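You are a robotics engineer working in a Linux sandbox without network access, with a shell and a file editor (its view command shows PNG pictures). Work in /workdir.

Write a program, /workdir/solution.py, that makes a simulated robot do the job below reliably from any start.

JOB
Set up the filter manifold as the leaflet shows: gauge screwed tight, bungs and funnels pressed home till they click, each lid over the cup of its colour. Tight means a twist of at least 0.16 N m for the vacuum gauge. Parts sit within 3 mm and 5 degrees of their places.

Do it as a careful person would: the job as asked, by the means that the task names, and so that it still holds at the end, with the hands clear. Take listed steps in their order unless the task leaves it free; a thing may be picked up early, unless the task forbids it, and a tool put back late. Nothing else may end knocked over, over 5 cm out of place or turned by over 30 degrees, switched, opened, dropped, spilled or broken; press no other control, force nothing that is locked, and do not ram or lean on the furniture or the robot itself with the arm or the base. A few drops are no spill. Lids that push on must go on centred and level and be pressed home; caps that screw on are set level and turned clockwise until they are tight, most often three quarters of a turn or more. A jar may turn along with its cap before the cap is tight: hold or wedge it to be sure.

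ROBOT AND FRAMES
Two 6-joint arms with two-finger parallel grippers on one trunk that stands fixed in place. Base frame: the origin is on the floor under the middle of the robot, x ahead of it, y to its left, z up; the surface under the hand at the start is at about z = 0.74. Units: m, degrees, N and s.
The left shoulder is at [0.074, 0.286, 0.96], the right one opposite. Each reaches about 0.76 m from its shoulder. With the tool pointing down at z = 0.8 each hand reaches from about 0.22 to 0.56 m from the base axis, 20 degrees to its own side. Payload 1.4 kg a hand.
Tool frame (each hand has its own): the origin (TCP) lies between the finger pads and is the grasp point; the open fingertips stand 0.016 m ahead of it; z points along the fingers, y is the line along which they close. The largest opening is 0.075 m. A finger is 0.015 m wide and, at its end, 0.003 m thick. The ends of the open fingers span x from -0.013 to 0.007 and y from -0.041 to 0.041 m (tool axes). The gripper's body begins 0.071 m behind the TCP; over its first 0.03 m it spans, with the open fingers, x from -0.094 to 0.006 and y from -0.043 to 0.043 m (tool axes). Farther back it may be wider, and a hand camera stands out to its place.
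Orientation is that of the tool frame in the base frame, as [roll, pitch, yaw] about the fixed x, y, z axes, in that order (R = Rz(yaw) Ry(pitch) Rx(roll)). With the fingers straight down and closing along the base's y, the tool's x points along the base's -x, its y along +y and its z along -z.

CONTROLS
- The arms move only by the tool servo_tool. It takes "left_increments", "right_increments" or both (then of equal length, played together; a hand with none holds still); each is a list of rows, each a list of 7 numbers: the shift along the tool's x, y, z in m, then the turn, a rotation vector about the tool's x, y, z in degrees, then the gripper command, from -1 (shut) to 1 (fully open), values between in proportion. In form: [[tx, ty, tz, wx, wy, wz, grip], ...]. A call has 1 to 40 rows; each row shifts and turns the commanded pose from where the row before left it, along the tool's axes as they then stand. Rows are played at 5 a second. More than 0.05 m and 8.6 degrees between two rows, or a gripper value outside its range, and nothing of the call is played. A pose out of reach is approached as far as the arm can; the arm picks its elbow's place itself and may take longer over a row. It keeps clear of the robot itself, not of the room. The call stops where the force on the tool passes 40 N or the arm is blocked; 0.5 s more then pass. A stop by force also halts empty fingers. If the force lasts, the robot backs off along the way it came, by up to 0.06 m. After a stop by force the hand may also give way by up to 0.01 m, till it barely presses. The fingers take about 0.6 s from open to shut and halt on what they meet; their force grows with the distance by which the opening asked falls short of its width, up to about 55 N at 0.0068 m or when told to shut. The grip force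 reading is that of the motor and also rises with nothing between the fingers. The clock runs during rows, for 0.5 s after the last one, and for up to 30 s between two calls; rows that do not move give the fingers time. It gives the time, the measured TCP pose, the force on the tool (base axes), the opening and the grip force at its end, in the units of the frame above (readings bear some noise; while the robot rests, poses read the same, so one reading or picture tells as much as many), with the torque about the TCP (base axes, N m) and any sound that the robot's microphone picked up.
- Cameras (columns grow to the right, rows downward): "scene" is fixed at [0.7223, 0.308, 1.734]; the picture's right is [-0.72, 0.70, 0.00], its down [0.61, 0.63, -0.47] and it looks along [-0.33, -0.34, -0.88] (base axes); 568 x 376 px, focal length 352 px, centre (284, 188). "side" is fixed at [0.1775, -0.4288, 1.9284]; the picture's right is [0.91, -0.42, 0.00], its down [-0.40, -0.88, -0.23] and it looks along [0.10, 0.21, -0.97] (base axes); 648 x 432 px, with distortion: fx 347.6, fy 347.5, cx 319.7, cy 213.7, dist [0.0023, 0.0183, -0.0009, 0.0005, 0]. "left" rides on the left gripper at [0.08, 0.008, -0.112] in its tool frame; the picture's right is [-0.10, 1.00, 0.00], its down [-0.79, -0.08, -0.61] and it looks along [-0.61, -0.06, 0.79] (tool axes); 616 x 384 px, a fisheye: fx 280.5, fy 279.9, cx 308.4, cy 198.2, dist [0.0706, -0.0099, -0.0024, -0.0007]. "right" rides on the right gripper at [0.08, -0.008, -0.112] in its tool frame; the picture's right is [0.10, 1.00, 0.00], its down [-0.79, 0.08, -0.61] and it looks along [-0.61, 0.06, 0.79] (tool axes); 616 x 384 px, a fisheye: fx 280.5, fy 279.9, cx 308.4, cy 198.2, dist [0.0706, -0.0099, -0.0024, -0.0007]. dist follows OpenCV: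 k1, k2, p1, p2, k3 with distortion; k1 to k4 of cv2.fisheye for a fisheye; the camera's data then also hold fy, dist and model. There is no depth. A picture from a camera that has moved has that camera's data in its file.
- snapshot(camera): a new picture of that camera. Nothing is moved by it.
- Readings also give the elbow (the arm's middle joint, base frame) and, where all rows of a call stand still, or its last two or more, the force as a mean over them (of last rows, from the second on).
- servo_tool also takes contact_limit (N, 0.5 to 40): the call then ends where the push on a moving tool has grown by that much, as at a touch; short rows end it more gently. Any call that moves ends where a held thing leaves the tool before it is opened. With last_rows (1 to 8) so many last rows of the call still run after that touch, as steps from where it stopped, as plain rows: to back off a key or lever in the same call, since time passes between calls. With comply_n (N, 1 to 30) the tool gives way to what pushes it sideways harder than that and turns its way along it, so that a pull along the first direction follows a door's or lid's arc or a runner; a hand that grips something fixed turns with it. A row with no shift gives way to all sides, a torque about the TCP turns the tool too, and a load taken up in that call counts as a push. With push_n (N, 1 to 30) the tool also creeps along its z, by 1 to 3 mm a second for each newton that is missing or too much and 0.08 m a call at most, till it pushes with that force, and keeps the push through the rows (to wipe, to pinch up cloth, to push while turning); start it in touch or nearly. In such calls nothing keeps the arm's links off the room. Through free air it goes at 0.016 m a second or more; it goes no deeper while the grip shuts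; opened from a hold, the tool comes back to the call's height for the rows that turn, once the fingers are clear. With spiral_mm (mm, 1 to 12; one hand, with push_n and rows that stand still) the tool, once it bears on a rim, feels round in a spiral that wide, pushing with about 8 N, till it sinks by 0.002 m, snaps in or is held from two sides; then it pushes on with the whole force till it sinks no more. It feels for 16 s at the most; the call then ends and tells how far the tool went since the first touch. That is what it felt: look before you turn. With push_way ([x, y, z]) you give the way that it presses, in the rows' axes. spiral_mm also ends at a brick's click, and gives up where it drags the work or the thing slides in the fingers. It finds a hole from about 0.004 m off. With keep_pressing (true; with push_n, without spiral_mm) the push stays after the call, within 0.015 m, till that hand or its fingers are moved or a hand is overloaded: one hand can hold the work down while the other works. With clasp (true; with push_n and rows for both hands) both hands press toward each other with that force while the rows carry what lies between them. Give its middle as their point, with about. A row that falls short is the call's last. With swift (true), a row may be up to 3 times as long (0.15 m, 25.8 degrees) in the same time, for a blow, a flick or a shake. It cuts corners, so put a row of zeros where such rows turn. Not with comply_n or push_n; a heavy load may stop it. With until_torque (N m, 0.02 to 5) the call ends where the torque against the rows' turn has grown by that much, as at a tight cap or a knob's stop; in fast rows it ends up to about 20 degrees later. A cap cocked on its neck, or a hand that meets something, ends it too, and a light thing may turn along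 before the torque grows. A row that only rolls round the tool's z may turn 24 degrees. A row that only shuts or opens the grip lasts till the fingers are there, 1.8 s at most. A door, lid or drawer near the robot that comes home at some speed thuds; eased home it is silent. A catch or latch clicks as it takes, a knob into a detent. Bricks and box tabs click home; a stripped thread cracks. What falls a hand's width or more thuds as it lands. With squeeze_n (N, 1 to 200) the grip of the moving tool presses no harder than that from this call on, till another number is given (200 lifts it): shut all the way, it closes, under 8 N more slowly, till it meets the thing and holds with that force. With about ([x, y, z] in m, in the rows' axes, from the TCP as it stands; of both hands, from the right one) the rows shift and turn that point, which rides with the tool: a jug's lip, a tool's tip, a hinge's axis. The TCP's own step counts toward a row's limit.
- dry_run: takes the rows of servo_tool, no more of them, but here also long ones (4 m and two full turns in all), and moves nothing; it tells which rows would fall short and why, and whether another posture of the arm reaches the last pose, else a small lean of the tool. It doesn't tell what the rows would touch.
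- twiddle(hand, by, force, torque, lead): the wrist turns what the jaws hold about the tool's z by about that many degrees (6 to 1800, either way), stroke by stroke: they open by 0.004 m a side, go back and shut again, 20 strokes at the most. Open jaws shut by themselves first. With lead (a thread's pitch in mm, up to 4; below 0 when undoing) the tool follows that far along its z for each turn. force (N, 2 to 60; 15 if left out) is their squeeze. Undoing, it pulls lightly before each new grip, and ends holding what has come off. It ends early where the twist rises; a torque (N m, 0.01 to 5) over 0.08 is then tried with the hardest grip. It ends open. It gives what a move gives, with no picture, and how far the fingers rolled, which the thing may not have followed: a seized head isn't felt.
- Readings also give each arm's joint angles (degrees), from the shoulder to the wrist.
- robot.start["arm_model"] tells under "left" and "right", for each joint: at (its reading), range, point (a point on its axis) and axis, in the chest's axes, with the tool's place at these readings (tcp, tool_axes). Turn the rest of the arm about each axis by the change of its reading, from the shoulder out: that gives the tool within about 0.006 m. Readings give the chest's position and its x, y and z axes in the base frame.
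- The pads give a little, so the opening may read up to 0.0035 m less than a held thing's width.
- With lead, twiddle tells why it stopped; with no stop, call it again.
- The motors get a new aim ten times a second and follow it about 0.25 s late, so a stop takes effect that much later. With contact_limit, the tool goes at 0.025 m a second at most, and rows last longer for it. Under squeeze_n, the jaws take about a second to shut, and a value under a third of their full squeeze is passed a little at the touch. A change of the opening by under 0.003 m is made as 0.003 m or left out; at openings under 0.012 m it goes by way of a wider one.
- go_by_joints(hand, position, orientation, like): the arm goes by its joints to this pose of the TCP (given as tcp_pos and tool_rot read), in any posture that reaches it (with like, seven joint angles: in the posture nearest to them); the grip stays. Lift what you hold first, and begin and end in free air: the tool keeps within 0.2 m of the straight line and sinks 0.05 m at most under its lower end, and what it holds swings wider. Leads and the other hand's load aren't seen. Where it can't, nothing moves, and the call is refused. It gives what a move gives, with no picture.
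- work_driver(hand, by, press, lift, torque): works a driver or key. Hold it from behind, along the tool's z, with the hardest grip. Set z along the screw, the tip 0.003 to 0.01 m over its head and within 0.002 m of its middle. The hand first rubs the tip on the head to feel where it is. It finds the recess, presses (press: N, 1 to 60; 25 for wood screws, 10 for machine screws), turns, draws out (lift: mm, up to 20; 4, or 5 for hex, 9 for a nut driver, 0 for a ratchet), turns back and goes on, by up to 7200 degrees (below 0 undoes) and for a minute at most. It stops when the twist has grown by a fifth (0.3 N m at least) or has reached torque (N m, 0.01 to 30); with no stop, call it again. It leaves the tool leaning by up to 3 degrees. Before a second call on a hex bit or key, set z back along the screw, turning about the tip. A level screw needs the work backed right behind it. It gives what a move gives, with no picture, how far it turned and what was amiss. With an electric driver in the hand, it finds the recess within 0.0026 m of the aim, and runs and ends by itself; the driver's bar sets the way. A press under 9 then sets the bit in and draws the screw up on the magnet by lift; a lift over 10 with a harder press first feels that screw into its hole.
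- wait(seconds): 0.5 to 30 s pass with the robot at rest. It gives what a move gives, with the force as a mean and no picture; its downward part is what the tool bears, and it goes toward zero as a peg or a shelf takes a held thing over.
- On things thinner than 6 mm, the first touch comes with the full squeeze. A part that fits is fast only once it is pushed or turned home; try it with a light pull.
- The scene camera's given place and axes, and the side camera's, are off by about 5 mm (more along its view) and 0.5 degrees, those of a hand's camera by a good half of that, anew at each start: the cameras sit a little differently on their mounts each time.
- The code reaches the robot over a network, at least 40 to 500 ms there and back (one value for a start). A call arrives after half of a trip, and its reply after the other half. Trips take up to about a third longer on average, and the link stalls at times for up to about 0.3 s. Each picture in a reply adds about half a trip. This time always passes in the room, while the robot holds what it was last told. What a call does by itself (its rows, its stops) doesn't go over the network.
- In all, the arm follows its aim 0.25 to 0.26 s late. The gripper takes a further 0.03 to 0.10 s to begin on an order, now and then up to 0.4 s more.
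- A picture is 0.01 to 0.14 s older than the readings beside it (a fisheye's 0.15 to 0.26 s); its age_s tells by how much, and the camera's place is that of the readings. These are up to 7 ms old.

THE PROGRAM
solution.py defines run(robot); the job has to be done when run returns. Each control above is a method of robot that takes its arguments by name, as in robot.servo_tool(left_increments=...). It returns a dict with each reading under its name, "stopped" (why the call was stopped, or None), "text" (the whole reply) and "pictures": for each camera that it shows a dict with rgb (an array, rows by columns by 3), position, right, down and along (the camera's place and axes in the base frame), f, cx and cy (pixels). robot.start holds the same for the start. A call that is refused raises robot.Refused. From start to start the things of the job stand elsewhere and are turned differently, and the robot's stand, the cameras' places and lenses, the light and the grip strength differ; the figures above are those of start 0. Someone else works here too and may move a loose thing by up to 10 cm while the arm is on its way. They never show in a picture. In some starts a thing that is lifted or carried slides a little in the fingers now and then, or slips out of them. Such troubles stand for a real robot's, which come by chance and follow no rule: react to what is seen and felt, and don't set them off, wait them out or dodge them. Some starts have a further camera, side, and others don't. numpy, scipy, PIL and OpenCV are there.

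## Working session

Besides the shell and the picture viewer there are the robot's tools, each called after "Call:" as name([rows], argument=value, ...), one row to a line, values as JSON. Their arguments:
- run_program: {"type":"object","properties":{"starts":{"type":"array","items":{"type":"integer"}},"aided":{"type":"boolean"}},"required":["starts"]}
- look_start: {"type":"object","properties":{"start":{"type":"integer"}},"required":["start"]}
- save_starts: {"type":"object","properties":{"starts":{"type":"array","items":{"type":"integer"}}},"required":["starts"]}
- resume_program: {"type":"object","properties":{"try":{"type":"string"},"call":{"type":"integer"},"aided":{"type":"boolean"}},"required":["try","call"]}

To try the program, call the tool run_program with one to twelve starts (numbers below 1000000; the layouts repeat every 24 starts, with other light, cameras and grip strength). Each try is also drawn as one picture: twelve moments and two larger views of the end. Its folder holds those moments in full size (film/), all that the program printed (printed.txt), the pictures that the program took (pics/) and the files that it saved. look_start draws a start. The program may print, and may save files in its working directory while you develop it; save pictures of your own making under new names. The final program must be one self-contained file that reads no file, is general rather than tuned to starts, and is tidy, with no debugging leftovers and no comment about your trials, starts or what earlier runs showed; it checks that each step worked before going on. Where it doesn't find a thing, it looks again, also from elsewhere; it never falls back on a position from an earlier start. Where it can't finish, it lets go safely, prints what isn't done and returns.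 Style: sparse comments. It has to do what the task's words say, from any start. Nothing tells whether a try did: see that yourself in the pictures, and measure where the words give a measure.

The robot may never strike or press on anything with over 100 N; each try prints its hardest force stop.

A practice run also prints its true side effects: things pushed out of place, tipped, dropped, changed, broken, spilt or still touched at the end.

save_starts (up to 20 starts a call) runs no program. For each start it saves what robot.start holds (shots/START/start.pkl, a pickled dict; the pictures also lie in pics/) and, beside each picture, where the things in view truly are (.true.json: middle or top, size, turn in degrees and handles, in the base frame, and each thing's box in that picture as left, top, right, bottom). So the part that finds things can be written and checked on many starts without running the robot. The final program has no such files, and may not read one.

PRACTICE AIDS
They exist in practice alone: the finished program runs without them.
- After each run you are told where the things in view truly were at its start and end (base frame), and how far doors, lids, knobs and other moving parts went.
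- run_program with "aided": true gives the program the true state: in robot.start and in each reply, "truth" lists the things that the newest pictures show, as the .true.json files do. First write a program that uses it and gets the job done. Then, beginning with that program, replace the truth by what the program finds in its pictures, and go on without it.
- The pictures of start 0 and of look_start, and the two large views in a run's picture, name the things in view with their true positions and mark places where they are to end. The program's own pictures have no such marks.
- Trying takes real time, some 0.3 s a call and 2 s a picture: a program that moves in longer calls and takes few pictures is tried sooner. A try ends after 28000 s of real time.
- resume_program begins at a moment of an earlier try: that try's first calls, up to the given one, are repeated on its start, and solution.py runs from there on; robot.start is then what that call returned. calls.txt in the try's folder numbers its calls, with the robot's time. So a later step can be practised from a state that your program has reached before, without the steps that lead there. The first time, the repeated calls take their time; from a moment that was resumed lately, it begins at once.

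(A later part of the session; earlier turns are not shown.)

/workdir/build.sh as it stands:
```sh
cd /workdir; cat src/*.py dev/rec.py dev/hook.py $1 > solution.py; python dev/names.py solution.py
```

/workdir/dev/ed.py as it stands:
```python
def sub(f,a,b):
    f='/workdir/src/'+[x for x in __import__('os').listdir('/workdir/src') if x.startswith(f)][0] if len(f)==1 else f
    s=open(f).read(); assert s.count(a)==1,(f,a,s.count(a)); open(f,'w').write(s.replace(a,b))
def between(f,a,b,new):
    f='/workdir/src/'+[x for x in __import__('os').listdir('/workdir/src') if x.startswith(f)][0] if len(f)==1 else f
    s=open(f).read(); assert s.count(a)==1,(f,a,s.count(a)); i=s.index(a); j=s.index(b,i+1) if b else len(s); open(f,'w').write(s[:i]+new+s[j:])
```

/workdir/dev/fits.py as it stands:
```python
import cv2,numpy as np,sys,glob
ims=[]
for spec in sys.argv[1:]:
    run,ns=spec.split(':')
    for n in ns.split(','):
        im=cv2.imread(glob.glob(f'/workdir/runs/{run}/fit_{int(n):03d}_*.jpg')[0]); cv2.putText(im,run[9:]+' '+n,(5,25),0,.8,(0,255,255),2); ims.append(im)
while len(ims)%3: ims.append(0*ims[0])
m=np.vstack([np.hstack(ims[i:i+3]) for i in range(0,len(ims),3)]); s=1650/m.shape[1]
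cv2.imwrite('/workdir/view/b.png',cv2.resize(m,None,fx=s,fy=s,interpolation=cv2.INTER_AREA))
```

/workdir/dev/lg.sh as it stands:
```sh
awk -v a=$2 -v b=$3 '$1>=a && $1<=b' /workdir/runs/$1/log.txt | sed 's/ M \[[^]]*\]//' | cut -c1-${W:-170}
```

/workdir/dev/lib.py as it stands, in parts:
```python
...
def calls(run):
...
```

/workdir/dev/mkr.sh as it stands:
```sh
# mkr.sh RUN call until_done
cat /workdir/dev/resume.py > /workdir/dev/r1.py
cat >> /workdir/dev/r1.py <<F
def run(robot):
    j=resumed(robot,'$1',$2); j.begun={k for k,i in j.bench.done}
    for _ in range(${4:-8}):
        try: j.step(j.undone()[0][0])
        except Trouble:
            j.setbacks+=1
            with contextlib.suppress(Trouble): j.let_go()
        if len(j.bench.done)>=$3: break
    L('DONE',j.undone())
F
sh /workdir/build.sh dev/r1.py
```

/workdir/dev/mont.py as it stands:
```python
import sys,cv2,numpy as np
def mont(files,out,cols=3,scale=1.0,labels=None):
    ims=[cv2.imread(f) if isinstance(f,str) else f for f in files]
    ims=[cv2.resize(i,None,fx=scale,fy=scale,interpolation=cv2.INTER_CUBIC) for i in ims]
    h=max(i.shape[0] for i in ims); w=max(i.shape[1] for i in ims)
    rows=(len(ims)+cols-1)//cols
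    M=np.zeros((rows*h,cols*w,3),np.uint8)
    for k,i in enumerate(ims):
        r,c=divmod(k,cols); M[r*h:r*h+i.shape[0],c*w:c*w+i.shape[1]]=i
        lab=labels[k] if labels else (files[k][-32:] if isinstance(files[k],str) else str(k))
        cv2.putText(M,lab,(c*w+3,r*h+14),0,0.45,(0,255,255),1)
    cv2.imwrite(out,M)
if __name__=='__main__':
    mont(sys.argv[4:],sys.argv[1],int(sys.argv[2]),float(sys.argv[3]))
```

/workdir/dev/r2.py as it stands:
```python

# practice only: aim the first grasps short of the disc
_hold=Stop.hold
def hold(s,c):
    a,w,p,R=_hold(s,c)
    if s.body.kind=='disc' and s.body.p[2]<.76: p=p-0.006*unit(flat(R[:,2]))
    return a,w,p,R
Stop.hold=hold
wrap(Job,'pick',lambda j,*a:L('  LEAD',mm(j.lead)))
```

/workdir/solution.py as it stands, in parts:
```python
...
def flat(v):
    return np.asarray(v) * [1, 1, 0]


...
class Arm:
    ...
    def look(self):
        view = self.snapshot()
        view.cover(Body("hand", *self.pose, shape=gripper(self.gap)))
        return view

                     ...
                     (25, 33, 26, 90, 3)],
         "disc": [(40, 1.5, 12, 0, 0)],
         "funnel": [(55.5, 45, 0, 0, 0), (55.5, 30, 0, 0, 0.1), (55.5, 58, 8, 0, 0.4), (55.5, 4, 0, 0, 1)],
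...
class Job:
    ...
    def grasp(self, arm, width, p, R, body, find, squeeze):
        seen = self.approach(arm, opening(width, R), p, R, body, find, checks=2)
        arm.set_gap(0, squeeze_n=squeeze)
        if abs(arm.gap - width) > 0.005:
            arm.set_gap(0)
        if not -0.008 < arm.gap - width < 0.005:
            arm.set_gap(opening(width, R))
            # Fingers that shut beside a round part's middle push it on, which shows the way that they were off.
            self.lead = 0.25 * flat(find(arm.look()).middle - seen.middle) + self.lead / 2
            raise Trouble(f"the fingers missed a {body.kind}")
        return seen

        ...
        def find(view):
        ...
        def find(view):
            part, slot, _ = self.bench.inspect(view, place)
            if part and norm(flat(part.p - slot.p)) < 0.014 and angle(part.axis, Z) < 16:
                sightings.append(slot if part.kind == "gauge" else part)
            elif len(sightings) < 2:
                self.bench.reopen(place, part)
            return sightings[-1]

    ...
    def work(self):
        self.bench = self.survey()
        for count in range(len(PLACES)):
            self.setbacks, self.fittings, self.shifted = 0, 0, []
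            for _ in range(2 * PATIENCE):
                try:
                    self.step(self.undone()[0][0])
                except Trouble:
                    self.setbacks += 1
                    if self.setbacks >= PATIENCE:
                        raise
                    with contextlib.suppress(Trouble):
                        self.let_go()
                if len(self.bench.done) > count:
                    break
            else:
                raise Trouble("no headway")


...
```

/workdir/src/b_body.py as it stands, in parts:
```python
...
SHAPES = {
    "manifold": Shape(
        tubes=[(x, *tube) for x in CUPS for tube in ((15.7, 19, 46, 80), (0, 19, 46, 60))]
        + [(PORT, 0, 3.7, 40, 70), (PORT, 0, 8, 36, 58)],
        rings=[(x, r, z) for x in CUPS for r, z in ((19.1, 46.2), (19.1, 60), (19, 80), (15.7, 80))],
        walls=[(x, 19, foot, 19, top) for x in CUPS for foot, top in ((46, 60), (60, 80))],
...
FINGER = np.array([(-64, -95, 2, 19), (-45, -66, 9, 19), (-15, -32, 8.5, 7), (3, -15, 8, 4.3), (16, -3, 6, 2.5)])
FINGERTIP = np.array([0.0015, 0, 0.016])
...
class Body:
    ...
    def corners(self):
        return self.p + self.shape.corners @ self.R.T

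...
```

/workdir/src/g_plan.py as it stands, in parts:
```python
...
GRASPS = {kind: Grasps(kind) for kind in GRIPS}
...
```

```bash
cd /workdir/dev && W=170 sh lg.sh 038_start137 0 140 | cut -c1-170; export OMP_NUM_THREADS=1 OPENBLAS_NUM_THREADS=1 && python - <<'E'
from lib import *
C=calls('038_start137')
last=None
for n,c in enumerate(C[:115]):
    T=c[2].get('truth') or []
    d=[t['centre'] for t in T if 'disc' in t['name'] and t['centre'][1]<-0.3]
    if d and d!=last: print(n,c[0],c[2].get('right_tcp_pos'),c[2].get('right_finger_gap'),d); last=d
E
```

```text
2 626 SEARCH {('disc', None): 1}
6 630  found  disc at 681.7 -472.2 745.0 tilt 0 {}
6 630 CARRY right  disc at 681.7 -472.2 745.0 tilt 0 pitch 36 roll -3 cost 0.6 -> ('disc', 1) pitch 36 roll 4 cost 0.5 grip (40, 1.5, 12, 0, 0) cpu 1
6 630   LEAD 0.0 0.0 0.0
8 633   refit disc -1.0 4.3 -1.6 q 0.67
10 636   refit disc -0.2 0.8 -1.4 q 0.73
13 639   refit disc -1.8 -0.8 -0.3 q 0.69
17 646   refit disc 14.8 -3.5 1.0 q 0.67
17 646 TROUBLE the fingers missed a disc p 670.4 -463.9 757.5 F [-0.8, -0.1, 0.3] gap 54.2 
17 646   withdraw p 670.4 -463.9 757.5 F [-0.8, -0.1, 0.3] gap 54.2 
19 649 DRAG  disc at 693.4 -471.4 745.0 tilt 0 -48.3 13.1 -0.0
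21 655   refit disc 8.3 -2.0 3.2 q 0.90
24 658   refit disc -1.2 0.3 3.1 q 0.79
27 663   press 3 p 693.7 -469.2 764.7 F [-7.2, 0.5, 2.0] gap 0.0  
28 664   press 3 p 697.7 -471.2 759.9 F [1.9, 0.6, 4.9] gap 0.0  
29 666   press 3 p 698.2 -471.1 759.4 F [-4.4, 0.0, 4.2] gap 0.0  
30 669   withdraw p 670.4 -463.6 756.8 F [5.6, -1.4, 6.1] gap 0.0 
31 671 SEARCH {('disc', None): 1}
35 677  found  disc at 659.3 -466.0 745.0 tilt 0 {}
35 677 CARRY right  disc at 659.3 -466.0 745.0 tilt 0 pitch 30 roll -3 cost 0.2 -> ('disc', 1) pitch 30 roll 4 cost 0.4 grip (40, 1.5, 12, 0, 0) cpu 4
35 677   LEAD 3.7 -0.9 0.0
37 680   refit disc -2.5 1.9 -2.0 q 0.65
39 682   refit disc 0.7 0.8 -0.5 q 0.63
43 688   settle 4 left -1.4 0.6 -2.9
44 688   refit disc -1.0 -0.1 0.7 q 0.70
47 690   refit disc -0.2 -1.2 0.6 q 0.70
51 697   refit disc 5.7 -2.7 0.8 q 0.69
51 697 TROUBLE the fingers missed a disc p 649.4 -462.5 759.9 F [5.2, -2.1, -0.3] gap 54.2 
51 697   withdraw p 649.4 -462.5 759.9 F [5.2, -2.1, -0.3] gap 54.2 
53 701 CARRY right  disc at 662.0 -467.3 745.0 tilt 0 pitch 36 roll -3 cost 0.6 -> ('disc', 1) pitch 36 roll 4 cost 0.5 grip (40, 1.5, 12, 0, 0) cpu 4
53 701   LEAD 3.3 -1.1 0.0
55 702   refit disc 1.2 -1.8 -0.2 q 0.65
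57 704   refit disc -0.7 0.4 -1.8 q 0.67
59 708   settle 2 left -0.1 -0.0 -2.4
60 708   refit disc -2.0 0.9 1.0 q 0.59
63 710   refit disc 0.7 -0.1 1.0 q 0.64
67 717   refit disc 10.1 -3.9 0.6 q 0.73
67 717 TROUBLE the fingers missed a disc p 651.2 -465.6 759.6 F [-1.9, 0.5, -1.1] gap 53.8 
67 717   withdraw p 651.2 -465.6 759.6 F [-1.9, 0.5, -1.1] gap 53.8 
69 720 CARRY right  disc at 671.4 -471.8 745.0 tilt 0 pitch 36 roll -3 cost 0.6 -> ('disc', 1) pitch 36 roll 4 cost 0.5 grip (40, 1.5, 12, 0, 0) cpu 5
69 720   LEAD 4.2 -1.5 0.0
71 721   refit disc 1.8 -1.1 -2.2 q 0.71
73 724   refit disc -0.6 0.2 -1.4 q 0.69
76 727   refit disc -1.5 -0.1 -0.1 q 0.62
80 734   refit disc 19.7 -4.7 1.1 q 0.63
80 734 TROUBLE the fingers missed a disc p 664.4 -472.9 755.2 F [1.1, -0.2, -0.1] gap 53.8 
80 734   withdraw p 664.4 -472.9 755.2 F [1.1, -0.2, -0.1] gap 53.8 
82 737 DRAG  disc at 690.7 -477.4 745.0 tilt 0 -48.1 13.5 -0.0
84 742   refit disc 8.7 -1.3 2.4 q 0.94
86 745   refit disc -0.9 -0.6 2.3 q 0.73
91 751   settle 5 left -1.0 -0.1 -1.4
92 753   press 3 p 691.9 -475.1 765.4 F [-7.6, 1.3, 1.2] gap 0.0  
93 754   press 3 p 696.0 -475.9 759.7 F [-7.6, 1.8, 4.6] gap 0.0  
94 756   press 3 p 697.1 -476.1 760.0 F [-5.7, 0.3, 5.7] gap 0.0  
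95 759   withdraw p 669.7 -468.5 756.5 F [5.5, -1.4, 6.5] gap 0.0 
96 761 SEARCH {('disc', None): 1}
100 767  found  disc at 655.9 -472.2 745.0 tilt 0 {}
100 767 CARRY right  disc at 655.9 -472.2 745.0 tilt 0 pitch 30 roll -4 cost 0.2 -> ('disc', 1) pitch 30 roll 4 cost 0.4 grip (40, 1.5, 12, 0, 0) cpu 7
100 767   LEAD 7.0 -1.9 0.0
102 770   refit disc -1.8 2.6 -1.2 q 0.69
104 772   refit disc 0.2 0.9 -0.7 q 0.66
106 774   refit disc -0.9 0.2 -0.1 q 0.67
107 776   shut p 650.5 -466.9 757.9 F [0.8, 0.3, 0.7] gap 38.6 
111 782   sight -7.7 0.1 -0.4 q 0.68 ERR 0.6 -2.1 4.1 tilt 0
113 784   sight -2.7 0.1 0.2 q 0.75 ERR -0.0 -2.7 4.3 tilt 0
119 792   press 3.5 p 466.0 -79.1 877.3 F [-2.5, -2.5, 0.1] gap 38.6  above 0.1
120 793   press 3.5 p 467.3 -78.5 876.0 F [1.0, 0.5, 6.6] gap 38.6  above -1.2
120 793   withdraw p 467.3 -78.5 876.0 F [1.0, 0.5, 6.6] gap 38.6 
124 801   inspect ('disc', 1) True 0.0 0.0 0.0 tilt 0.2 q 0.83 true ERR 0.0 1.1 0.5 tilt 0
126 803   inspect ('disc', 1) True 0.0 0.0 0.0 tilt 0.2 q 0.80 true ERR 0.1 1.1 0.5 tilt 0
131 811   withdraw p 480.0 -78.7 882.4 F [-0.3, -0.4, -0.4] gap 38.6 
134 814   inspect ('disc', 1) True 0.0 0.0 0.0 tilt 0.2 q 0.81 true ERR 0.1 1.1 0.5 tilt 0
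134 814 DONE [('funnel', 0), ('funnel', 1), ('funnel', 2), ('lid', 0), ('lid', 1), ('lid', 2)]
0 start [0.5516, -0.3526, 0.9746] 0.0749 [[0.677, -0.472, 0.745]]
14 servo_tool [0.6626, -0.4667, 0.7614] 0.0 [[0.693, -0.476, 0.745]]
28 servo_tool [0.6905, -0.4733, 0.7656] 0.0 [[0.698, -0.478, 0.745]]
29 servo_tool [0.691, -0.4732, 0.7651] 0.0 [[0.699, -0.478, 0.745]]
30 servo_tool [0.6629, -0.4656, 0.7619] 0.0 [[0.674, -0.473, 0.745]]
31 servo_tool [0.6438, -0.4625, 0.8034] 0.0 [[0.653, -0.468, 0.745]]
48 servo_tool [0.6434, -0.465, 0.7673] 0.0 [[0.659, -0.47, 0.745]]
64 servo_tool [0.6435, -0.4685, 0.7639] 0.0 [[0.669, -0.475, 0.745]]
77 servo_tool [0.6563, -0.4739, 0.7587] 0.0 [[0.689, -0.481, 0.745]]
79 servo_tool [0.6567, -0.4753, 0.7594] 0.0538 [[0.69, -0.482, 0.745]]
93 servo_tool [0.6887, -0.4779, 0.7656] 0.0 [[0.695, -0.483, 0.745]]
94 servo_tool [0.6898, -0.4781, 0.7659] 0.0 [[0.696, -0.483, 0.745]]
95 servo_tool [0.6621, -0.4704, 0.7618] 0.0 [[0.672, -0.479, 0.745]]
96 servo_tool [0.6445, -0.4665, 0.8029] 0.0 [[0.65, -0.473, 0.745]]
107 servo_tool [0.6428, -0.4693, 0.7624] 0.0386 [[0.652, -0.474, 0.749]]
109 servo_tool [0.6415, -0.4704, 0.8283] 0.0386 [[0.651, -0.474, 0.814]]
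```

```bash
cd /workdir/dev && export OMP_NUM_THREADS=1 OPENBLAS_NUM_THREADS=1 && grep -n "FINGER" ../src/b_body.py && python - <<'E'
from lib import *
print(FINGER, FINGERTIP, SHAPES['disc'].corners[:,2].max())
G=GRASPS['disc']
zs=np.linspace(16,-20,200); lo=np.interp(zs,FINGER[:,0],FINGER[:,1]); hi=np.interp(zs,FINGER[:,0],FINGER[:,2])
pts=np.array([(x,0,z) for z,a,b in zip(zs,lo,hi) for x in np.linspace(a,b,60)])/1000
for lean in (-48,-36,-24,-12,0,12,24,30,36,42,48,54):
    i=(lean+180)//6; R=G.R[i,0]; p=G.p[i,0]
    out=[]
    for dz in (0,.002,.004):
        w=p+pts@R.T+dz*Z; m=w[:,2]<0.0095
        out.append('%5.1f..%5.1f'%(1e3*w[m,0].min(),1e3*w[m,0].max()) if m.any() else '-')
    print(lean,'toolz',R[:,2].round(2),'lowest %.1f'%(1e3*(p+pts@R.T)[:,2].min()),out)
E
```

```text
103:FINGER = np.array([(-64, -95, 2, 19), (-45, -66, 9, 19), (-15, -32, 8.5, 7), (3, -15, 8, 4.3), (16, -3, 6, 2.5)])
104:FINGERTIP = np.array([0.0015, 0, 0.016])
109:    sections = [box((low, high), (500 * gap, 500 * gap + thickness), [z]) for z, low, high, thickness in FINGER]
[[-64.  -95.    2.   19. ]
 [-45.  -66.    9.   19. ]
 [-15.  -32.    8.5   7. ]
 [  3.  -15.    8.    4.3]
 [ 16.   -3.    6.    2.5]] [0.0015 0.     0.016 ] 0.01
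-48 toolz [-0.74  0.   -0.67] lowest 2.1 [' -6.1.. 49.0', ' -4.3.. 49.0', ' -2.5.. 49.0']
-36 toolz [-0.59  0.   -0.81] lowest 3.3 [' -7.2.. 32.1', ' -5.7.. 21.4', ' -2.9.. 11.2']
-24 toolz [-0.41  0.   -0.91] lowest 2.7 [' -7.1.. 16.7', ' -7.1.. 12.2', ' -5.0..  7.4']
-12 toolz [-0.21  0.   -0.98] lowest 2.1 [' -6.7.. 12.4', ' -6.7..  9.5', ' -6.7..  6.7']
0 toolz [ 0.  0. -1.] lowest 1.5 [' -7.2.. 10.3', ' -6.9..  8.5', ' -6.6..  6.7']
12 toolz [ 0.21  0.   -0.98] lowest 1.5 [' -8.0..  7.3', ' -7.3..  6.2', ' -6.5..  5.0']
24 toolz [ 0.41  0.   -0.91] lowest 1.5 [' -8.9..  5.8', ' -7.6..  5.2', ' -6.3..  4.4']
30 toolz [ 0.5   0.   -0.87] lowest 1.5 [' -9.6..  5.4', ' -8.0..  4.9', ' -6.4..  3.7']
36 toolz [ 0.59  0.   -0.81] lowest 1.5 ['-10.4..  5.1', ' -8.4..  4.8', ' -6.4..  2.9']
42 toolz [ 0.67  0.   -0.74] lowest 1.5 ['-11.6..  4.9', ' -9.0..  4.8', ' -6.6..  2.6']
48 toolz [ 0.74  0.   -0.67] lowest 1.5 ['-12.9..  5.0', '-10.1..  4.3', ' -7.0..  2.5']
54 toolz [ 0.81  0.   -0.59] lowest 1.5 ['-14.8..  5.0', '-11.8..  4.0', ' -7.9..  2.6']
```

```bash
cd /workdir/dev && python - <<'E'
from ed import *
sub('g','"disc": [(40, 1.5, 12, 0, 0)],','"disc": [(40, 1.5, 7, 0, 0)],')
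sub('h',"self.lead = 0.25 * flat(find(arm.look()).middle - seen.middle) + self.lead / 2","self.lead += np.clip(flat(find(arm.look()).middle - seen.middle), -0.004, 0.004)")
sub('h',"self.setbacks, self.fittings, self.shifted = 0, 0, []","self.setbacks, self.fittings, self.shifted, self.lead = 0, 0, [], np.zeros(3)")
E
sed -i 's/p=p-0.006/p=p-0.009/' r2.py; sh mkr.sh 036_start137 368 10 10; cat r2.py >> ../solution.py
```

```text
undefined: []
attrs? ['suppress']
unused: []
long: []
```

Call:
resume_program(try="036_start137", call=368, aided=true)

```text
start 137: the program ran to its end; ended at 753 s after 93 calls; force stops 0; side effects: none; picture: runs/039_start137/film.png
truly, at the start (base frame, m): vacuum manifold middle [0.469, -0.118, 0.78], turned -90.0 degrees; filter support middle [0.469, -0.54, 0.768], turned 81.0 degrees; porous disc middle [0.716, -0.479, 0.745], turned 119.0 degrees; red funnel lid middle [0.404, 0.21, 0.754], turned -89.0 degrees; filter support middle [0.58, -0.093, 0.768], turned 41.0 degrees; porous disc middle [0.362, -0.505, 0.745], turned 123.0 degrees; green funnel lid middle [0.351, -0.078, 0.754], turned 40.0 degrees; filter support middle [0.45, -0.406, 0.768], turned -121.0 degrees; porous disc middle [0.721, -0.347, 0.745], turned 26.0 degrees; blue funnel lid middle [0.672, 0.276, 0.754], turned 19.0 degrees; rubber bung middle [0.389, 0.125, 0.754], turned 146.0 degrees; filter funnel middle [0.581, 0.058, 0.768], turned -77.0 degrees; rubber bung middle [0.328, 0.2, 0.754], turned -74.0 degrees; filter funnel middle [0.571, 0.173, 0.768], turned 66.0 degrees; rubber bung middle [0.309, 0.288, 0.754], turned -158.0 degrees; filter funnel middle [0.521, 0.296, 0.768], turned -142.0 degrees
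truly, at the end (base frame, m): vacuum manifold middle [0.47, -0.118, 0.78], turned -90.0 degrees; filter support middle [0.47, -0.168, 0.836], turned 141.0 degrees; porous disc middle [0.47, -0.077, 0.864], turned 157.0 degrees; red funnel lid middle [0.404, 0.21, 0.754], turned -89.0 degrees; filter support middle [0.47, 0.012, 0.836], turned 52.0 degrees; porous disc middle [0.47, -0.168, 0.864], turned 172.0 degrees; green funnel lid middle [0.351, -0.078, 0.754], turned 40.0 degrees; filter support middle [0.469, -0.078, 0.836], turned -84.0 degrees; porous disc middle [0.47, 0.012, 0.864], turned 82.0 degrees; blue funnel lid middle [0.672, 0.276, 0.754], turned 19.0 degrees; rubber bung middle [0.469, 0.012, 0.818], turned 138.0 degrees; filter funnel middle [0.581, 0.058, 0.768], turned -77.0 degrees; filter funnel middle [0.571, 0.173, 0.768], turned 66.0 degrees; filter funnel middle [0.521, 0.296, 0.768], turned -142.0 degrees; vacuum gauge middle [0.47, -0.243, 0.816], turned 37.0 degrees; manifold leaflet middle [0.769, -0.012, 0.873], turned -92.0 degrees
```

```bash
cd /workdir/dev && W=170 sh lg.sh 039_start137 0 140 | cut -c1-170 | grep -v "press\|settle"
```

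```text
2 626 SEARCH {('disc', None): 1}
6 630  found  disc at 682.4 -472.3 745.0 tilt 0 {}
6 630 CARRY right  disc at 682.4 -472.3 745.0 tilt 0 pitch 36 roll -3 cost 0.7 -> ('disc', 1) pitch 36 roll 4 cost 0.8 grip (40, 1.5, 7, 0, 0) cpu 1
6 630   LEAD 0.0 0.0 0.0
8 633   refit disc -1.1 4.6 -1.8 q 0.70
10 636   refit disc 0.2 0.1 0.8 q 0.71
16 642   refit disc -2.3 -0.3 -0.2 q 0.71
20 649   refit disc 11.2 -5.1 0.1 q 0.68
20 649 TROUBLE the fingers missed a disc p 669.4 -465.1 760.0 F [-6.2, 1.8, 0.6] gap 53.8 
20 649   withdraw p 669.4 -465.1 760.0 F [-6.2, 1.8, 0.6] gap 53.8 
22 653 DRAG  disc at 690.3 -473.0 745.0 tilt 0 -48.2 13.2 -0.0
24 658   refit disc 7.4 -1.4 3.7 q 0.88
26 660   refit disc -1.5 -0.6 1.9 q 0.69
36 675   withdraw p 668.0 -464.2 756.4 F [5.2, -1.4, 7.2] gap 0.0 
37 677 SEARCH {('disc', None): 1}
41 683  found  disc at 654.9 -467.1 745.0 tilt 0 {}
41 683 CARRY right  disc at 654.9 -467.1 745.0 tilt 0 pitch 30 roll -4 cost 0.2 -> ('disc', 1) pitch 30 roll 4 cost 0.6 grip (40, 1.5, 7, 0, 0) cpu 4
41 683   LEAD 4.0 -4.0 0.0
43 686   refit disc -1.4 1.3 -1.6 q 0.68
45 688   refit disc 0.0 0.7 -0.3 q 0.66
53 696   refit disc -0.9 -0.7 0.9 q 0.64
57 703   refit disc 14.8 -5.6 0.3 q 0.75
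57 703 TROUBLE the fingers missed a disc p 648.0 -464.0 761.1 F [-5.2, 1.4, 0.6] gap 54.2 
57 703   withdraw p 648.0 -464.0 761.1 F [-5.2, 1.4, 0.6] gap 54.2 
59 707 CARRY right  disc at 667.4 -471.4 745.0 tilt 0 pitch 36 roll -3 cost 0.6 -> ('disc', 1) pitch 36 roll 4 cost 0.8 grip (40, 1.5, 7, 0, 0) cpu 4
59 707   LEAD 8.0 -8.0 0.0
61 708   refit disc 1.9 -2.6 -0.7 q 0.68
64 711   refit disc -1.5 0.8 -0.7 q 0.68
66 713   refit disc -1.2 0.8 -0.2 q 0.68
67 716   shut p 665.3 -472.7 757.5 F [6.2, -0.9, 2.2] gap 38.6 
71 722   sight -8.2 0.1 -0.5 q 0.73 ERR -0.6 0.0 -0.3 tilt 1
73 724   sight -2.6 0.0 -0.7 q 0.72 ERR -1.4 -0.3 0.7 tilt 1
80 733   withdraw p 467.9 -76.0 876.1 F [-2.9, -2.1, 3.4] gap 38.6 
84 741   inspect ('disc', 1) True 0.0 0.0 0.0 tilt 0.2 q 0.81 true ERR 0.4 -0.2 0.5 tilt 0
86 743   inspect ('disc', 1) True 0.0 0.0 0.0 tilt 0.2 q 0.80 true ERR 0.4 -0.3 0.5 tilt 0
90 749   withdraw p 479.7 -78.8 882.3 F [-0.4, -0.2, -0.2] gap 39.4 
93 752   inspect ('disc', 1) True 0.0 0.0 0.0 tilt 0.2 q 0.79 true ERR 0.4 -0.3 0.5 tilt 0
93 752 DONE [('funnel', 0), ('funnel', 1), ('funnel', 2), ('lid', 0), ('lid', 1), ('lid', 2)]
```

```bash
cd /workdir/dev && export OMP_NUM_THREADS=1 OPENBLAS_NUM_THREADS=1 && cat simplan.py && (timeout 560 python simplan.py $(seq 0 11) > /tmp/sp1.txt 2>&1 & timeout 560 python simplan.py $(seq 12 23) > /tmp/sp2.txt 2>&1; wait); cut -c1-260 /tmp/sp1.txt /tmp/sp2.txt | head -70
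```

```text
exec(open('/workdir/dev/lib.py').read())
def fake(s):
    B=pickle.load(open(f'/workdir/dev/cal/bench{s}.pkl','rb'))
    K=pickle.load(open(f'/workdir/dev/cal/{s}.pkl','rb'))[0]; arms=[]
    for h in SIDE:
        a=Arm.__new__(Arm); a.hand=h; a.errors,a.mount,a.white=K[h]; a.held=None; arms.append(a)
    return arms,B
class Sim(Job):
    def __init__(j,s): j.arms,j.B=fake(s); j.arm=j.arms[1]; j.setbacks=j.fittings=0; j.begun=set(); j.shifted=[]; j.dice=np.random.default_rng(0); j.out=[]; j.bench=None
    def survey(j): return j.B
    def search(j): pass
    def check_stacks(j): pass
    def let_go(j): j.out.append('TROUBLE')
    def secure(j,place): j.bench.done.append(place)
    def drag(j,part,arm,p,R,shift):
        j.out.append('DRAG:%s:%.0f'%(part.kind[:3],1e3*norm(shift))); j.bench.loose.remove(part); j.bench.loose.append(part.at(part.p+shift*.85))
    def carry(j,a,b,place=None):
        k=j.choose(a.costs+b.costs); j.arm=a.hold(k)[0]; pa,pb=angle(a.hold(k)[3][:,2],-Z),angle(b.hold(k)[3][:,2],-Z)
        if not place or (a.costs+b.costs).flat[k]>1.5: j.out.append('%s:%s%.0f>%.0f%s=%.1f'%(a.body.kind[:3],j.arm.hand[0],pa,pb,'' if place else '_%.0f'%angle(b.body.axis,Z),(a.costs+b.costs).flat[k]))
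        j.bench.loose.remove(a.body); (j.bench.seated.append(place) if place else j.bench.loose.append(b.body))
if __name__=='__main__':
  for s in map(int,sys.argv[1:]):
    j=Sim(s); t=time.time(); low=[(b.kind,round(float(angle(b.axis,Z))),(b.middle[:2]*1e3).round()) for b in j.B.loose if b.quality<.36]
    try: j.work()
    except Trouble as e: j.out.append(str(e))
    print(s,'%.0fs'%(time.time()-t),*j.out,*low,flush=True)
0 7s fun:r22>18_90=0.5 fun:l48>42_0=0.8
1 9s DRAG:dis:50 dis:r48>48=1.9 fun:l30>60=2.0 fun:r30>60=2.1 lid:l30>30_0=0.4
2 9s bun:r24>24=2.3 fun:l24>24_90=0.2 fun:r36>54=1.8 ('support', 0, array([ 602., -438.]))
3 4s
4 5s sup:r48>48=1.7 fun:r18>72=1.6 fun:r32>60=2.2 fun:r24>66=2.1
5 11s sup:r60>2_58=2.6 fun:l49>48_90=2.1 fun:r27>66=1.6 ('support', 0, array([ 572., -683.])) ('support', 0, array([ 741., -483.]))
6 11s fun:r18>18_90=0.4 fun:l32>30_90=0.6 fun:r24>66=2.2
7 9s fun:r43>48_0=1.7 fun:l22>18_90=0.4 fun:r24>66=2.0
8 4s fun:l6>84=2.8
9 10s fun:l13>84=2.9 fun:l18>18_90=0.2 fun:l12>12_90=0.1 fun:r42>48_0=0.9 lid:l36>36_0=0.5
10 5s fun:l12>90=3.7
11 13s fun:r24>66=2.0 DRAG:fun:50 fun:l43>42_90=1.0 fun:r18>72=2.1
12 14s sup:r66>8_58=6.6 DRAG:dis:47 DRAG:dis:50 fun:l22>72=2.4 fun:l42>48_0=1.1 lid:l18>18_0=0.1
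13 4s fun:r24>66=2.0 fun:r22>72=2.2
14 4s fun:r17>78=2.8 fun:l42>48=1.6
15 4s sup:r48>48=1.8 fun:r17>78=2.4
16 5s fun:r30>60=1.9 fun:l24>66=2.0 fun:r43>48_0=1.3
17 8s dis:r42>42=1.6 DRAG:dis:50 fun:l24>66=2.1 fun:l12>78=2.4
18 11s sup:r66>13_58=6.6 sup:r54>54=3.9 fun:l48>42_0=1.0 fun:l12>90=3.4 lid:l30>30_0=0.4
19 7s sup:r60>60_0=2.3 dis:r42>42=2.3 fun:l33>24_90=1.3
20 6s dis:r48>48=1.9 fun:l24>66=2.0 fun:r24>66=2.0 fun:r18>72=2.2 lid:l36>36_0=0.7
21 7s sup:r20>20_58=0.2 fun:r32>60=2.8 fun:l13>84=2.9 fun:r52>42=2.0
22 12s sup:r34>32_58=0.5 DRAG:dis:31 DRAG:dis:80 fun:r6>84=2.0
23 5s sup:r48>48=1.6 dis:r42>42=2.4 fun:l12>78=2.3 lid:l24>24_0=0.2
```

```bash
cd /workdir/dev && W=170 sh lg.sh 036_start138 48 175 | cut -c1-160 | grep -v stroke | head -90; echo; W=170 sh lg.sh 036_start141 205 338 | cut -c1-160 | head -100
```

```text
49 90   refit gauge 1.5 -0.1 -2.5 q 0.82
51 93   refit gauge 1.1 0.6 -2.8 q 0.85
56 97   refit gauge -0.3 -0.4 -2.4 q 0.86
57 99   shut p 329.9 -450.3 769.4 F [1.0, -0.7, 0.6] gap 46.5 
61 104   sight -3.8 1.0 0.8 q 0.46 
63 105   sight -1.8 4.1 0.7 q 0.38 
67 110   press 3.5 p 496.1 -316.6 841.7 F [2.0, 0.1, -0.1] gap 46.5  above 11.2
68 112   press 3.5 p 495.3 -316.2 839.4 F [2.7, -1.2, 4.6] gap 46.5  above 8.9
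69 113   press 3.5 p 495.3 -316.2 839.4 F [1.7, -0.1, 5.2] gap 46.5  above 8.9
71 114   sight -3.0 1.3 1.6 q 0.42 
75 119   press 3.5 p 496.2 -318.9 841.7 F [2.3, 0.2, 0.2] gap 46.5  above 10.3
76 120   press 3.5 p 496.8 -318.9 839.4 F [6.6, -0.6, 6.7] gap 46.5  above 8.0
77 122   press 3.5 p 496.7 -318.9 839.1 F [-2.7, 0.8, 3.0] gap 46.5  above 7.7
79 123   sight -2.6 1.8 0.4 q 0.44 
83 128   press 3.5 p 493.4 -319.4 842.9 F [-0.7, -0.4, -0.4] gap 46.5  above 12.7
84 129   press 3.5 p 493.9 -319.4 839.0 F [6.1, 0.3, 7.1] gap 46.5  above 8.8
85 130   press 3.5 p 493.9 -319.0 838.8 F [-1.7, 0.2, 6.4] gap 46.5  above 8.6
87 132   sight -1.9 0.9 1.9 q 0.44 
94 139   settle 7 left 0.4 0.8 1.3
95 141   press 3.5 p 500.6 -318.5 844.8 F [1.7, -0.2, 0.3] gap 46.5  above 13.1
96 142   press 3.5 p 501.0 -318.4 839.4 F [-1.1, -0.4, 1.5] gap 46.5  above 7.7
97 143   press 3.5 p 500.9 -318.1 839.4 F [-2.2, 1.2, 1.6] gap 46.5  above 7.7
99 144   sight -1.8 -0.1 1.8 q 0.46 
106 152   press 3.5 p 494.4 -319.3 842.4 F [3.2, 0.0, 0.2] gap 46.5  above 10.8
107 154   press 3.5 p 494.9 -319.5 839.3 F [1.9, 0.0, 5.1] gap 46.5  above 7.7
108 155   press 3.5 p 494.8 -319.5 839.3 F [1.2, -0.2, 5.2] gap 46.5  above 7.7
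110 156   sight -1.8 -0.1 1.6 q 0.44 
114 161   press 3.5 p 496.2 -322.0 843.6 F [-1.8, -0.7, -0.9] gap 46.5  above 12.3
115 162   press 3.5 p 496.8 -322.6 839.8 F [6.2, -0.6, 5.1] gap 46.5  above 8.5
116 164   press 3.5 p 496.7 -322.6 839.7 F [5.9, -0.4, 4.3] gap 46.5  above 8.4
118 165   sight -4.0 2.0 2.0 q 0.45 
120 168   press 3.5 p 488.1 -320.1 844.1 F [4.6, 0.4, 1.4] gap 46.5  above 12.4
121 169   press 3.5 p 488.2 -319.8 843.3 F [5.8, -0.7, 5.2] gap 46.5  above 11.6
121 169 TROUBLE a gauge would not go in p 488.2 -319.8 843.3 F [5.8, -0.7, 5.2] gap 46.5 
125 174   SLID -0.1 0.0 4.5 turn 1.0
128 179   press 2.5 p 303.2 -364.7 782.3 F [0.2, 0.0, 0.3] gap 46.5  above -54.0
129 181   press 2.5 p 303.7 -364.7 779.8 F [-0.1, -0.1, -0.1] gap 46.5  above -56.5
130 182   press 2.5 p 302.8 -364.7 777.4 F [-1.3, 0.7, 0.9] gap 46.5  above -58.9
131 183   press 2.5 p 302.5 -364.7 774.8 F [-1.8, 1.1, -0.2] gap 46.5  above -61.5
132 185   press 2.5 p 303.7 -364.6 773.0 F [-0.6, -0.3, 5.2] gap 46.5  above -63.3
134 189 CARRY right  gauge at 304.0 -364.3 758.5 tilt 0 pitch 0 roll -2 cost 0.0 -> ('gauge', 0) pitch 0 roll -2 cost 0.0 grip (48, 16, 4, 0, 0) cpu 46
136 190   refit gauge -0.7 0.7 -1.6 q 0.85
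138 192   refit gauge 0.5 -0.1 -2.7 q 0.82
141 195   refit gauge -0.4 -1.2 -2.4 q 0.82
142 197   shut p 304.4 -364.7 768.8 F [-0.5, -0.7, 1.0] gap 47.0 
146 201   sight -3.4 0.9 0.8 q 0.44 
148 203   sight -2.8 1.6 1.8 q 0.45 
151 206   press 3.5 p 496.0 -318.7 842.6 F [2.7, 0.0, -0.7] gap 47.0  above 11.5
152 208   press 3.5 p 496.2 -318.8 839.0 F [-1.5, -0.1, 1.1] gap 47.0  above 7.9
153 209   press 3.5 p 496.1 -318.7 838.9 F [-3.6, 0.3, 1.6] gap 47.0  above 7.8
155 210   sight -2.4 1.6 1.8 q 0.45 
159 215   press 3.5 p 497.4 -318.8 841.5 F [-3.4, 0.5, -0.3] gap 47.0  above 10.4
160 217   press 3.5 p 498.0 -318.5 838.7 F [2.2, -0.3, 4.7] gap 47.0  above 7.6
161 218   press 3.5 p 498.0 -318.5 838.7 F [3.4, -0.5, 5.1] gap 47.0  above 7.6
163 219   sight -2.6 0.9 1.8 q 0.44 
166 223   press 3.5 p 493.0 -320.4 843.1 F [1.2, 0.1, -0.5] gap 47.0  above 12.0
167 224   press 3.5 p 494.5 -320.3 839.1 F [-0.3, 0.4, 0.3] gap 47.0  above 8.0
168 226   press 3.5 p 492.8 -320.5 832.1 F [4.0, -0.7, 5.0] gap 47.0  above 1.0
169 227   press 3.5 p 492.8 -320.2 831.9 F [-0.5, 0.7, 3.1] gap 47.0  above 0.8
169 227   withdraw p 492.8 -320.2 831.9 F [-0.5, 0.7, 3.1] gap 47.0 
173 234   inspect ('gauge', 0) True 1.7 0.2 1.4 tilt 0.6 q 0.78 true 
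175 237   inspect ('gauge', 0) True 1.7 0.1 1.8 tilt 0.4 q 0.84 true 

206 419 CARRY right  support at 605.5 -732.2 768.0 tilt 0 pitch 48 roll -3 cost 0.5 -> ('support', 0) pitch 48 roll 1 cost 0.7 grip (54, 35, 7, 0, 0) cpu 71
208 423   refit support -3.6 0.8 3.4 q 0.79
210 426   refit support -1.5 -1.4 2.9 q 0.73
215 433   settle 5 left 0.9 -0.4 0.8
216 433   refit support -0.1 0.5 2.3 q 0.62
217 435   shut p 597.5 -730.5 795.3 F [1.6, -1.8, 0.1] gap 52.6 
221 444   sight 2.1 0.1 3.0 q 0.90 
223 446   SLID 2.4 -0.4 -5.4 turn 0.2
223 446   sight 2.3 -0.0 2.7 q 0.92 
227 452   press 3.5 p 488.1 -108.9 884.1 F [-3.2, -1.2, 7.0] gap 52.6  above 22.1
228 454   press 3.5 p 488.1 -108.5 884.5 F [-1.4, 0.2, 4.1] gap 52.6  above 22.5
230 455   sight 2.7 0.1 2.5 q 0.93 
234 462   press 3.5 p 483.9 -110.8 883.3 F [-6.8, -2.1, 9.3] gap 52.6  above 21.5
235 463   press 3.5 p 484.3 -111.0 884.3 F [-3.1, -1.7, 3.1] gap 52.6  above 22.5
237 464   SLID 2.0 -0.4 -6.0 turn 0.9
237 464   sight 2.1 1.4 2.6 q 0.94 
245 476   press 3.5 p 494.5 -103.5 884.3 F [-3.5, -2.1, 7.3] gap 52.6  above 24.8
246 478   press 3.5 p 494.6 -103.3 884.5 F [-3.2, -0.9, 3.0] gap 52.6  above 25.1
248 479   sight 1.9 1.4 2.4 q 0.93 
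252 485   press 3.5 p 489.1 -107.4 884.0 F [-2.7, -1.8, 7.7] gap 52.6  above 24.7
253 487   press 3.5 p 489.0 -107.0 884.3 F [-3.7, -1.6, 4.4] gap 52.6  above 25.0
255 488   sight 2.1 1.0 2.3 q 0.94 
263 500   press 3.5 p 494.1 -107.7 884.2 F [-2.6, 0.1, 5.7] gap 52.6  above 25.1
264 501   press 3.5 p 494.3 -107.6 884.2 F [-1.3, -0.5, 5.3] gap 52.6  above 25.0
266 503   sight 1.9 2.0 2.4 q 0.93 
273 513   press 3.5 p 491.8 -102.5 884.5 F [-2.4, -0.7, 6.0] gap 52.6  above 25.3
274 514   press 3.5 p 492.0 -102.2 884.5 F [-3.2, -2.3, 6.5] gap 52.6  above 25.3
276 516   sight 2.6 0.2 2.7 q 0.93 
281 523   press 3.5 p 497.3 -104.5 884.2 F [-3.8, -1.4, 7.0] gap 52.5  above 24.6
282 525   press 3.5 p 497.6 -104.4 884.3 F [-4.3, -1.9, 5.7] gap 52.5  above 24.8
282 525 TROUBLE a support would not go in p 497.6 -104.4 884.3 F [-4.3, -1.9, 5.7] gap 52.5 
286 531   SLID -2.6 0.3 7.3 turn 1.8
289 537   press 2.5 p 305.1 116.9 790.1 F [0.3, -0.1, 2.0] gap 52.5  above -72.3
290 539   press 2.5 p 307.1 121.5 789.4 F [-1.0, -1.8, 3.6] gap 52.5  above -72.9
292 542 CARRY right  support at 600.7 -483.4 759.5 tilt 58 pitch 20 roll -18 cost 0.1 ->  support at 280.0 -148.0 759.5 tilt 58 pitch 20 roll -22 cost 0.1 grip 
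294 551   refit support 1.0 -3.5 4.0 q 0.78
296 554   refit support 1.2 -2.3 4.4 q 0.75
302 561   refit support -0.2 0.9 4.8 q 0.74
303 563   shut p 611.7 -489.4 776.4 F [7.1, -2.5, 0.4] gap 52.5 
311 578   press 2.5 p 285.6 -138.7 774.4 F [0.4, -0.2, 1.2] gap 52.5  above -63.2
312 579   press 2.5 p 285.3 -138.2 771.1 F [-1.3, -0.7, 5.2] gap 52.5  above -66.6
313 581   press 2.5 p 285.5 -138.4 771.1 F [0.3, -1.7, 4.5] gap 52.5  above -66.6
315 584 CARRY right  support at 280.7 -147.5 759.5 tilt 58 pitch 28 roll -14 cost 0.2 -> ('support', 0) pitch 30 roll 1 cost 0.2 grip (54, 35, 7, 0, 0) cpu 80
317 587   refit support -0.9 1.3 1.1 q 0.75
319 590   refit support 0.2 0.5 0.6 q 0.73
322 593   refit support 0.0 0.1 0.2 q 0.72
323 596   shut p 289.6 -129.4 775.9 F [-0.4, -0.5, 1.4] gap 52.4 
327 601   sight 1.1 0.8 3.8 q 0.90 
329 603   sight 0.2 -0.5 2.8 q 0.92 
331 607   press 3.5 p 480.4 -112.2 881.8 F [0.0, 0.2, 0.7] gap 52.4  above 18.6
332 609   press 3.5 p 480.7 -112.3 870.2 F [2.6, 1.1, 0.1] gap 52.4  above 7.0
333 610   press 3.5 p 480.4 -112.3 861.5 F [-1.6, 0.7, 7.7] gap 52.4  above -1.7
334 612   press 3.5 p 480.6 -112.5 862.0 F [-2.7, -1.0, 5.0] gap 52.4  above -1.2
334 612   withdraw p 480.6 -112.5 862.0 F [-2.7, -1.0, 5.0] gap 52.4 
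337 615   inspect ('support', 0) True -0.8 0.3 -0.6 tilt 0.7 q 0.77 true 
337 615 CARRY right  support at 308.9 123.3 768.0 tilt 0 pitch 0 roll -32 cost 0.0 -> ('support', 1) pitch 0 roll 2 cost 0.0 grip (54, 35, 7, 0, 0) cpu 82
```

```bash
cd /workdir/dev && python fits.py 036_start138:61,63,71 036_start141:221,223,237; head -3 ../runs/036_start138/log.txt | cut -c1-200; grep -c . ../runs/036_start138/log.txt; W=170 sh lg.sh 036_start138 176 300 | grep "sight\|inspect" | head
```

```text
47 58 SURVEY {} q 0.42 ['leaflet', 'post', 'post', 'post', 'rack']
47 58 CARRY right  gauge at 326.8 -450.6 758.5 tilt 0 pitch 0 roll -5 cost 0.0 -> ('gauge', 0) pitch 0 roll -2 cost 0.0 grip (48, 16, 4, 0, 0) cpu 41
49 90   refit gauge 1.5 -0.1 -2.5 q 0.82
365
179 240   inspect ('gauge', 0) True 1.7 0.1 2.3 tilt 0.5 q 0.89 true 
232 380   sight 1.1 -0.5 2.0 q 0.87 
234 381   sight -1.2 1.7 1.6 q 0.87 
258 413   sight 3.2 0.5 5.3 q 0.77 
260 415   sight -2.6 -2.8 2.2 q 0.82 
294 460   sight -0.5 1.2 0.8 q 0.83 
296 461   sight -0.3 -0.9 0.1 q 0.80 
```

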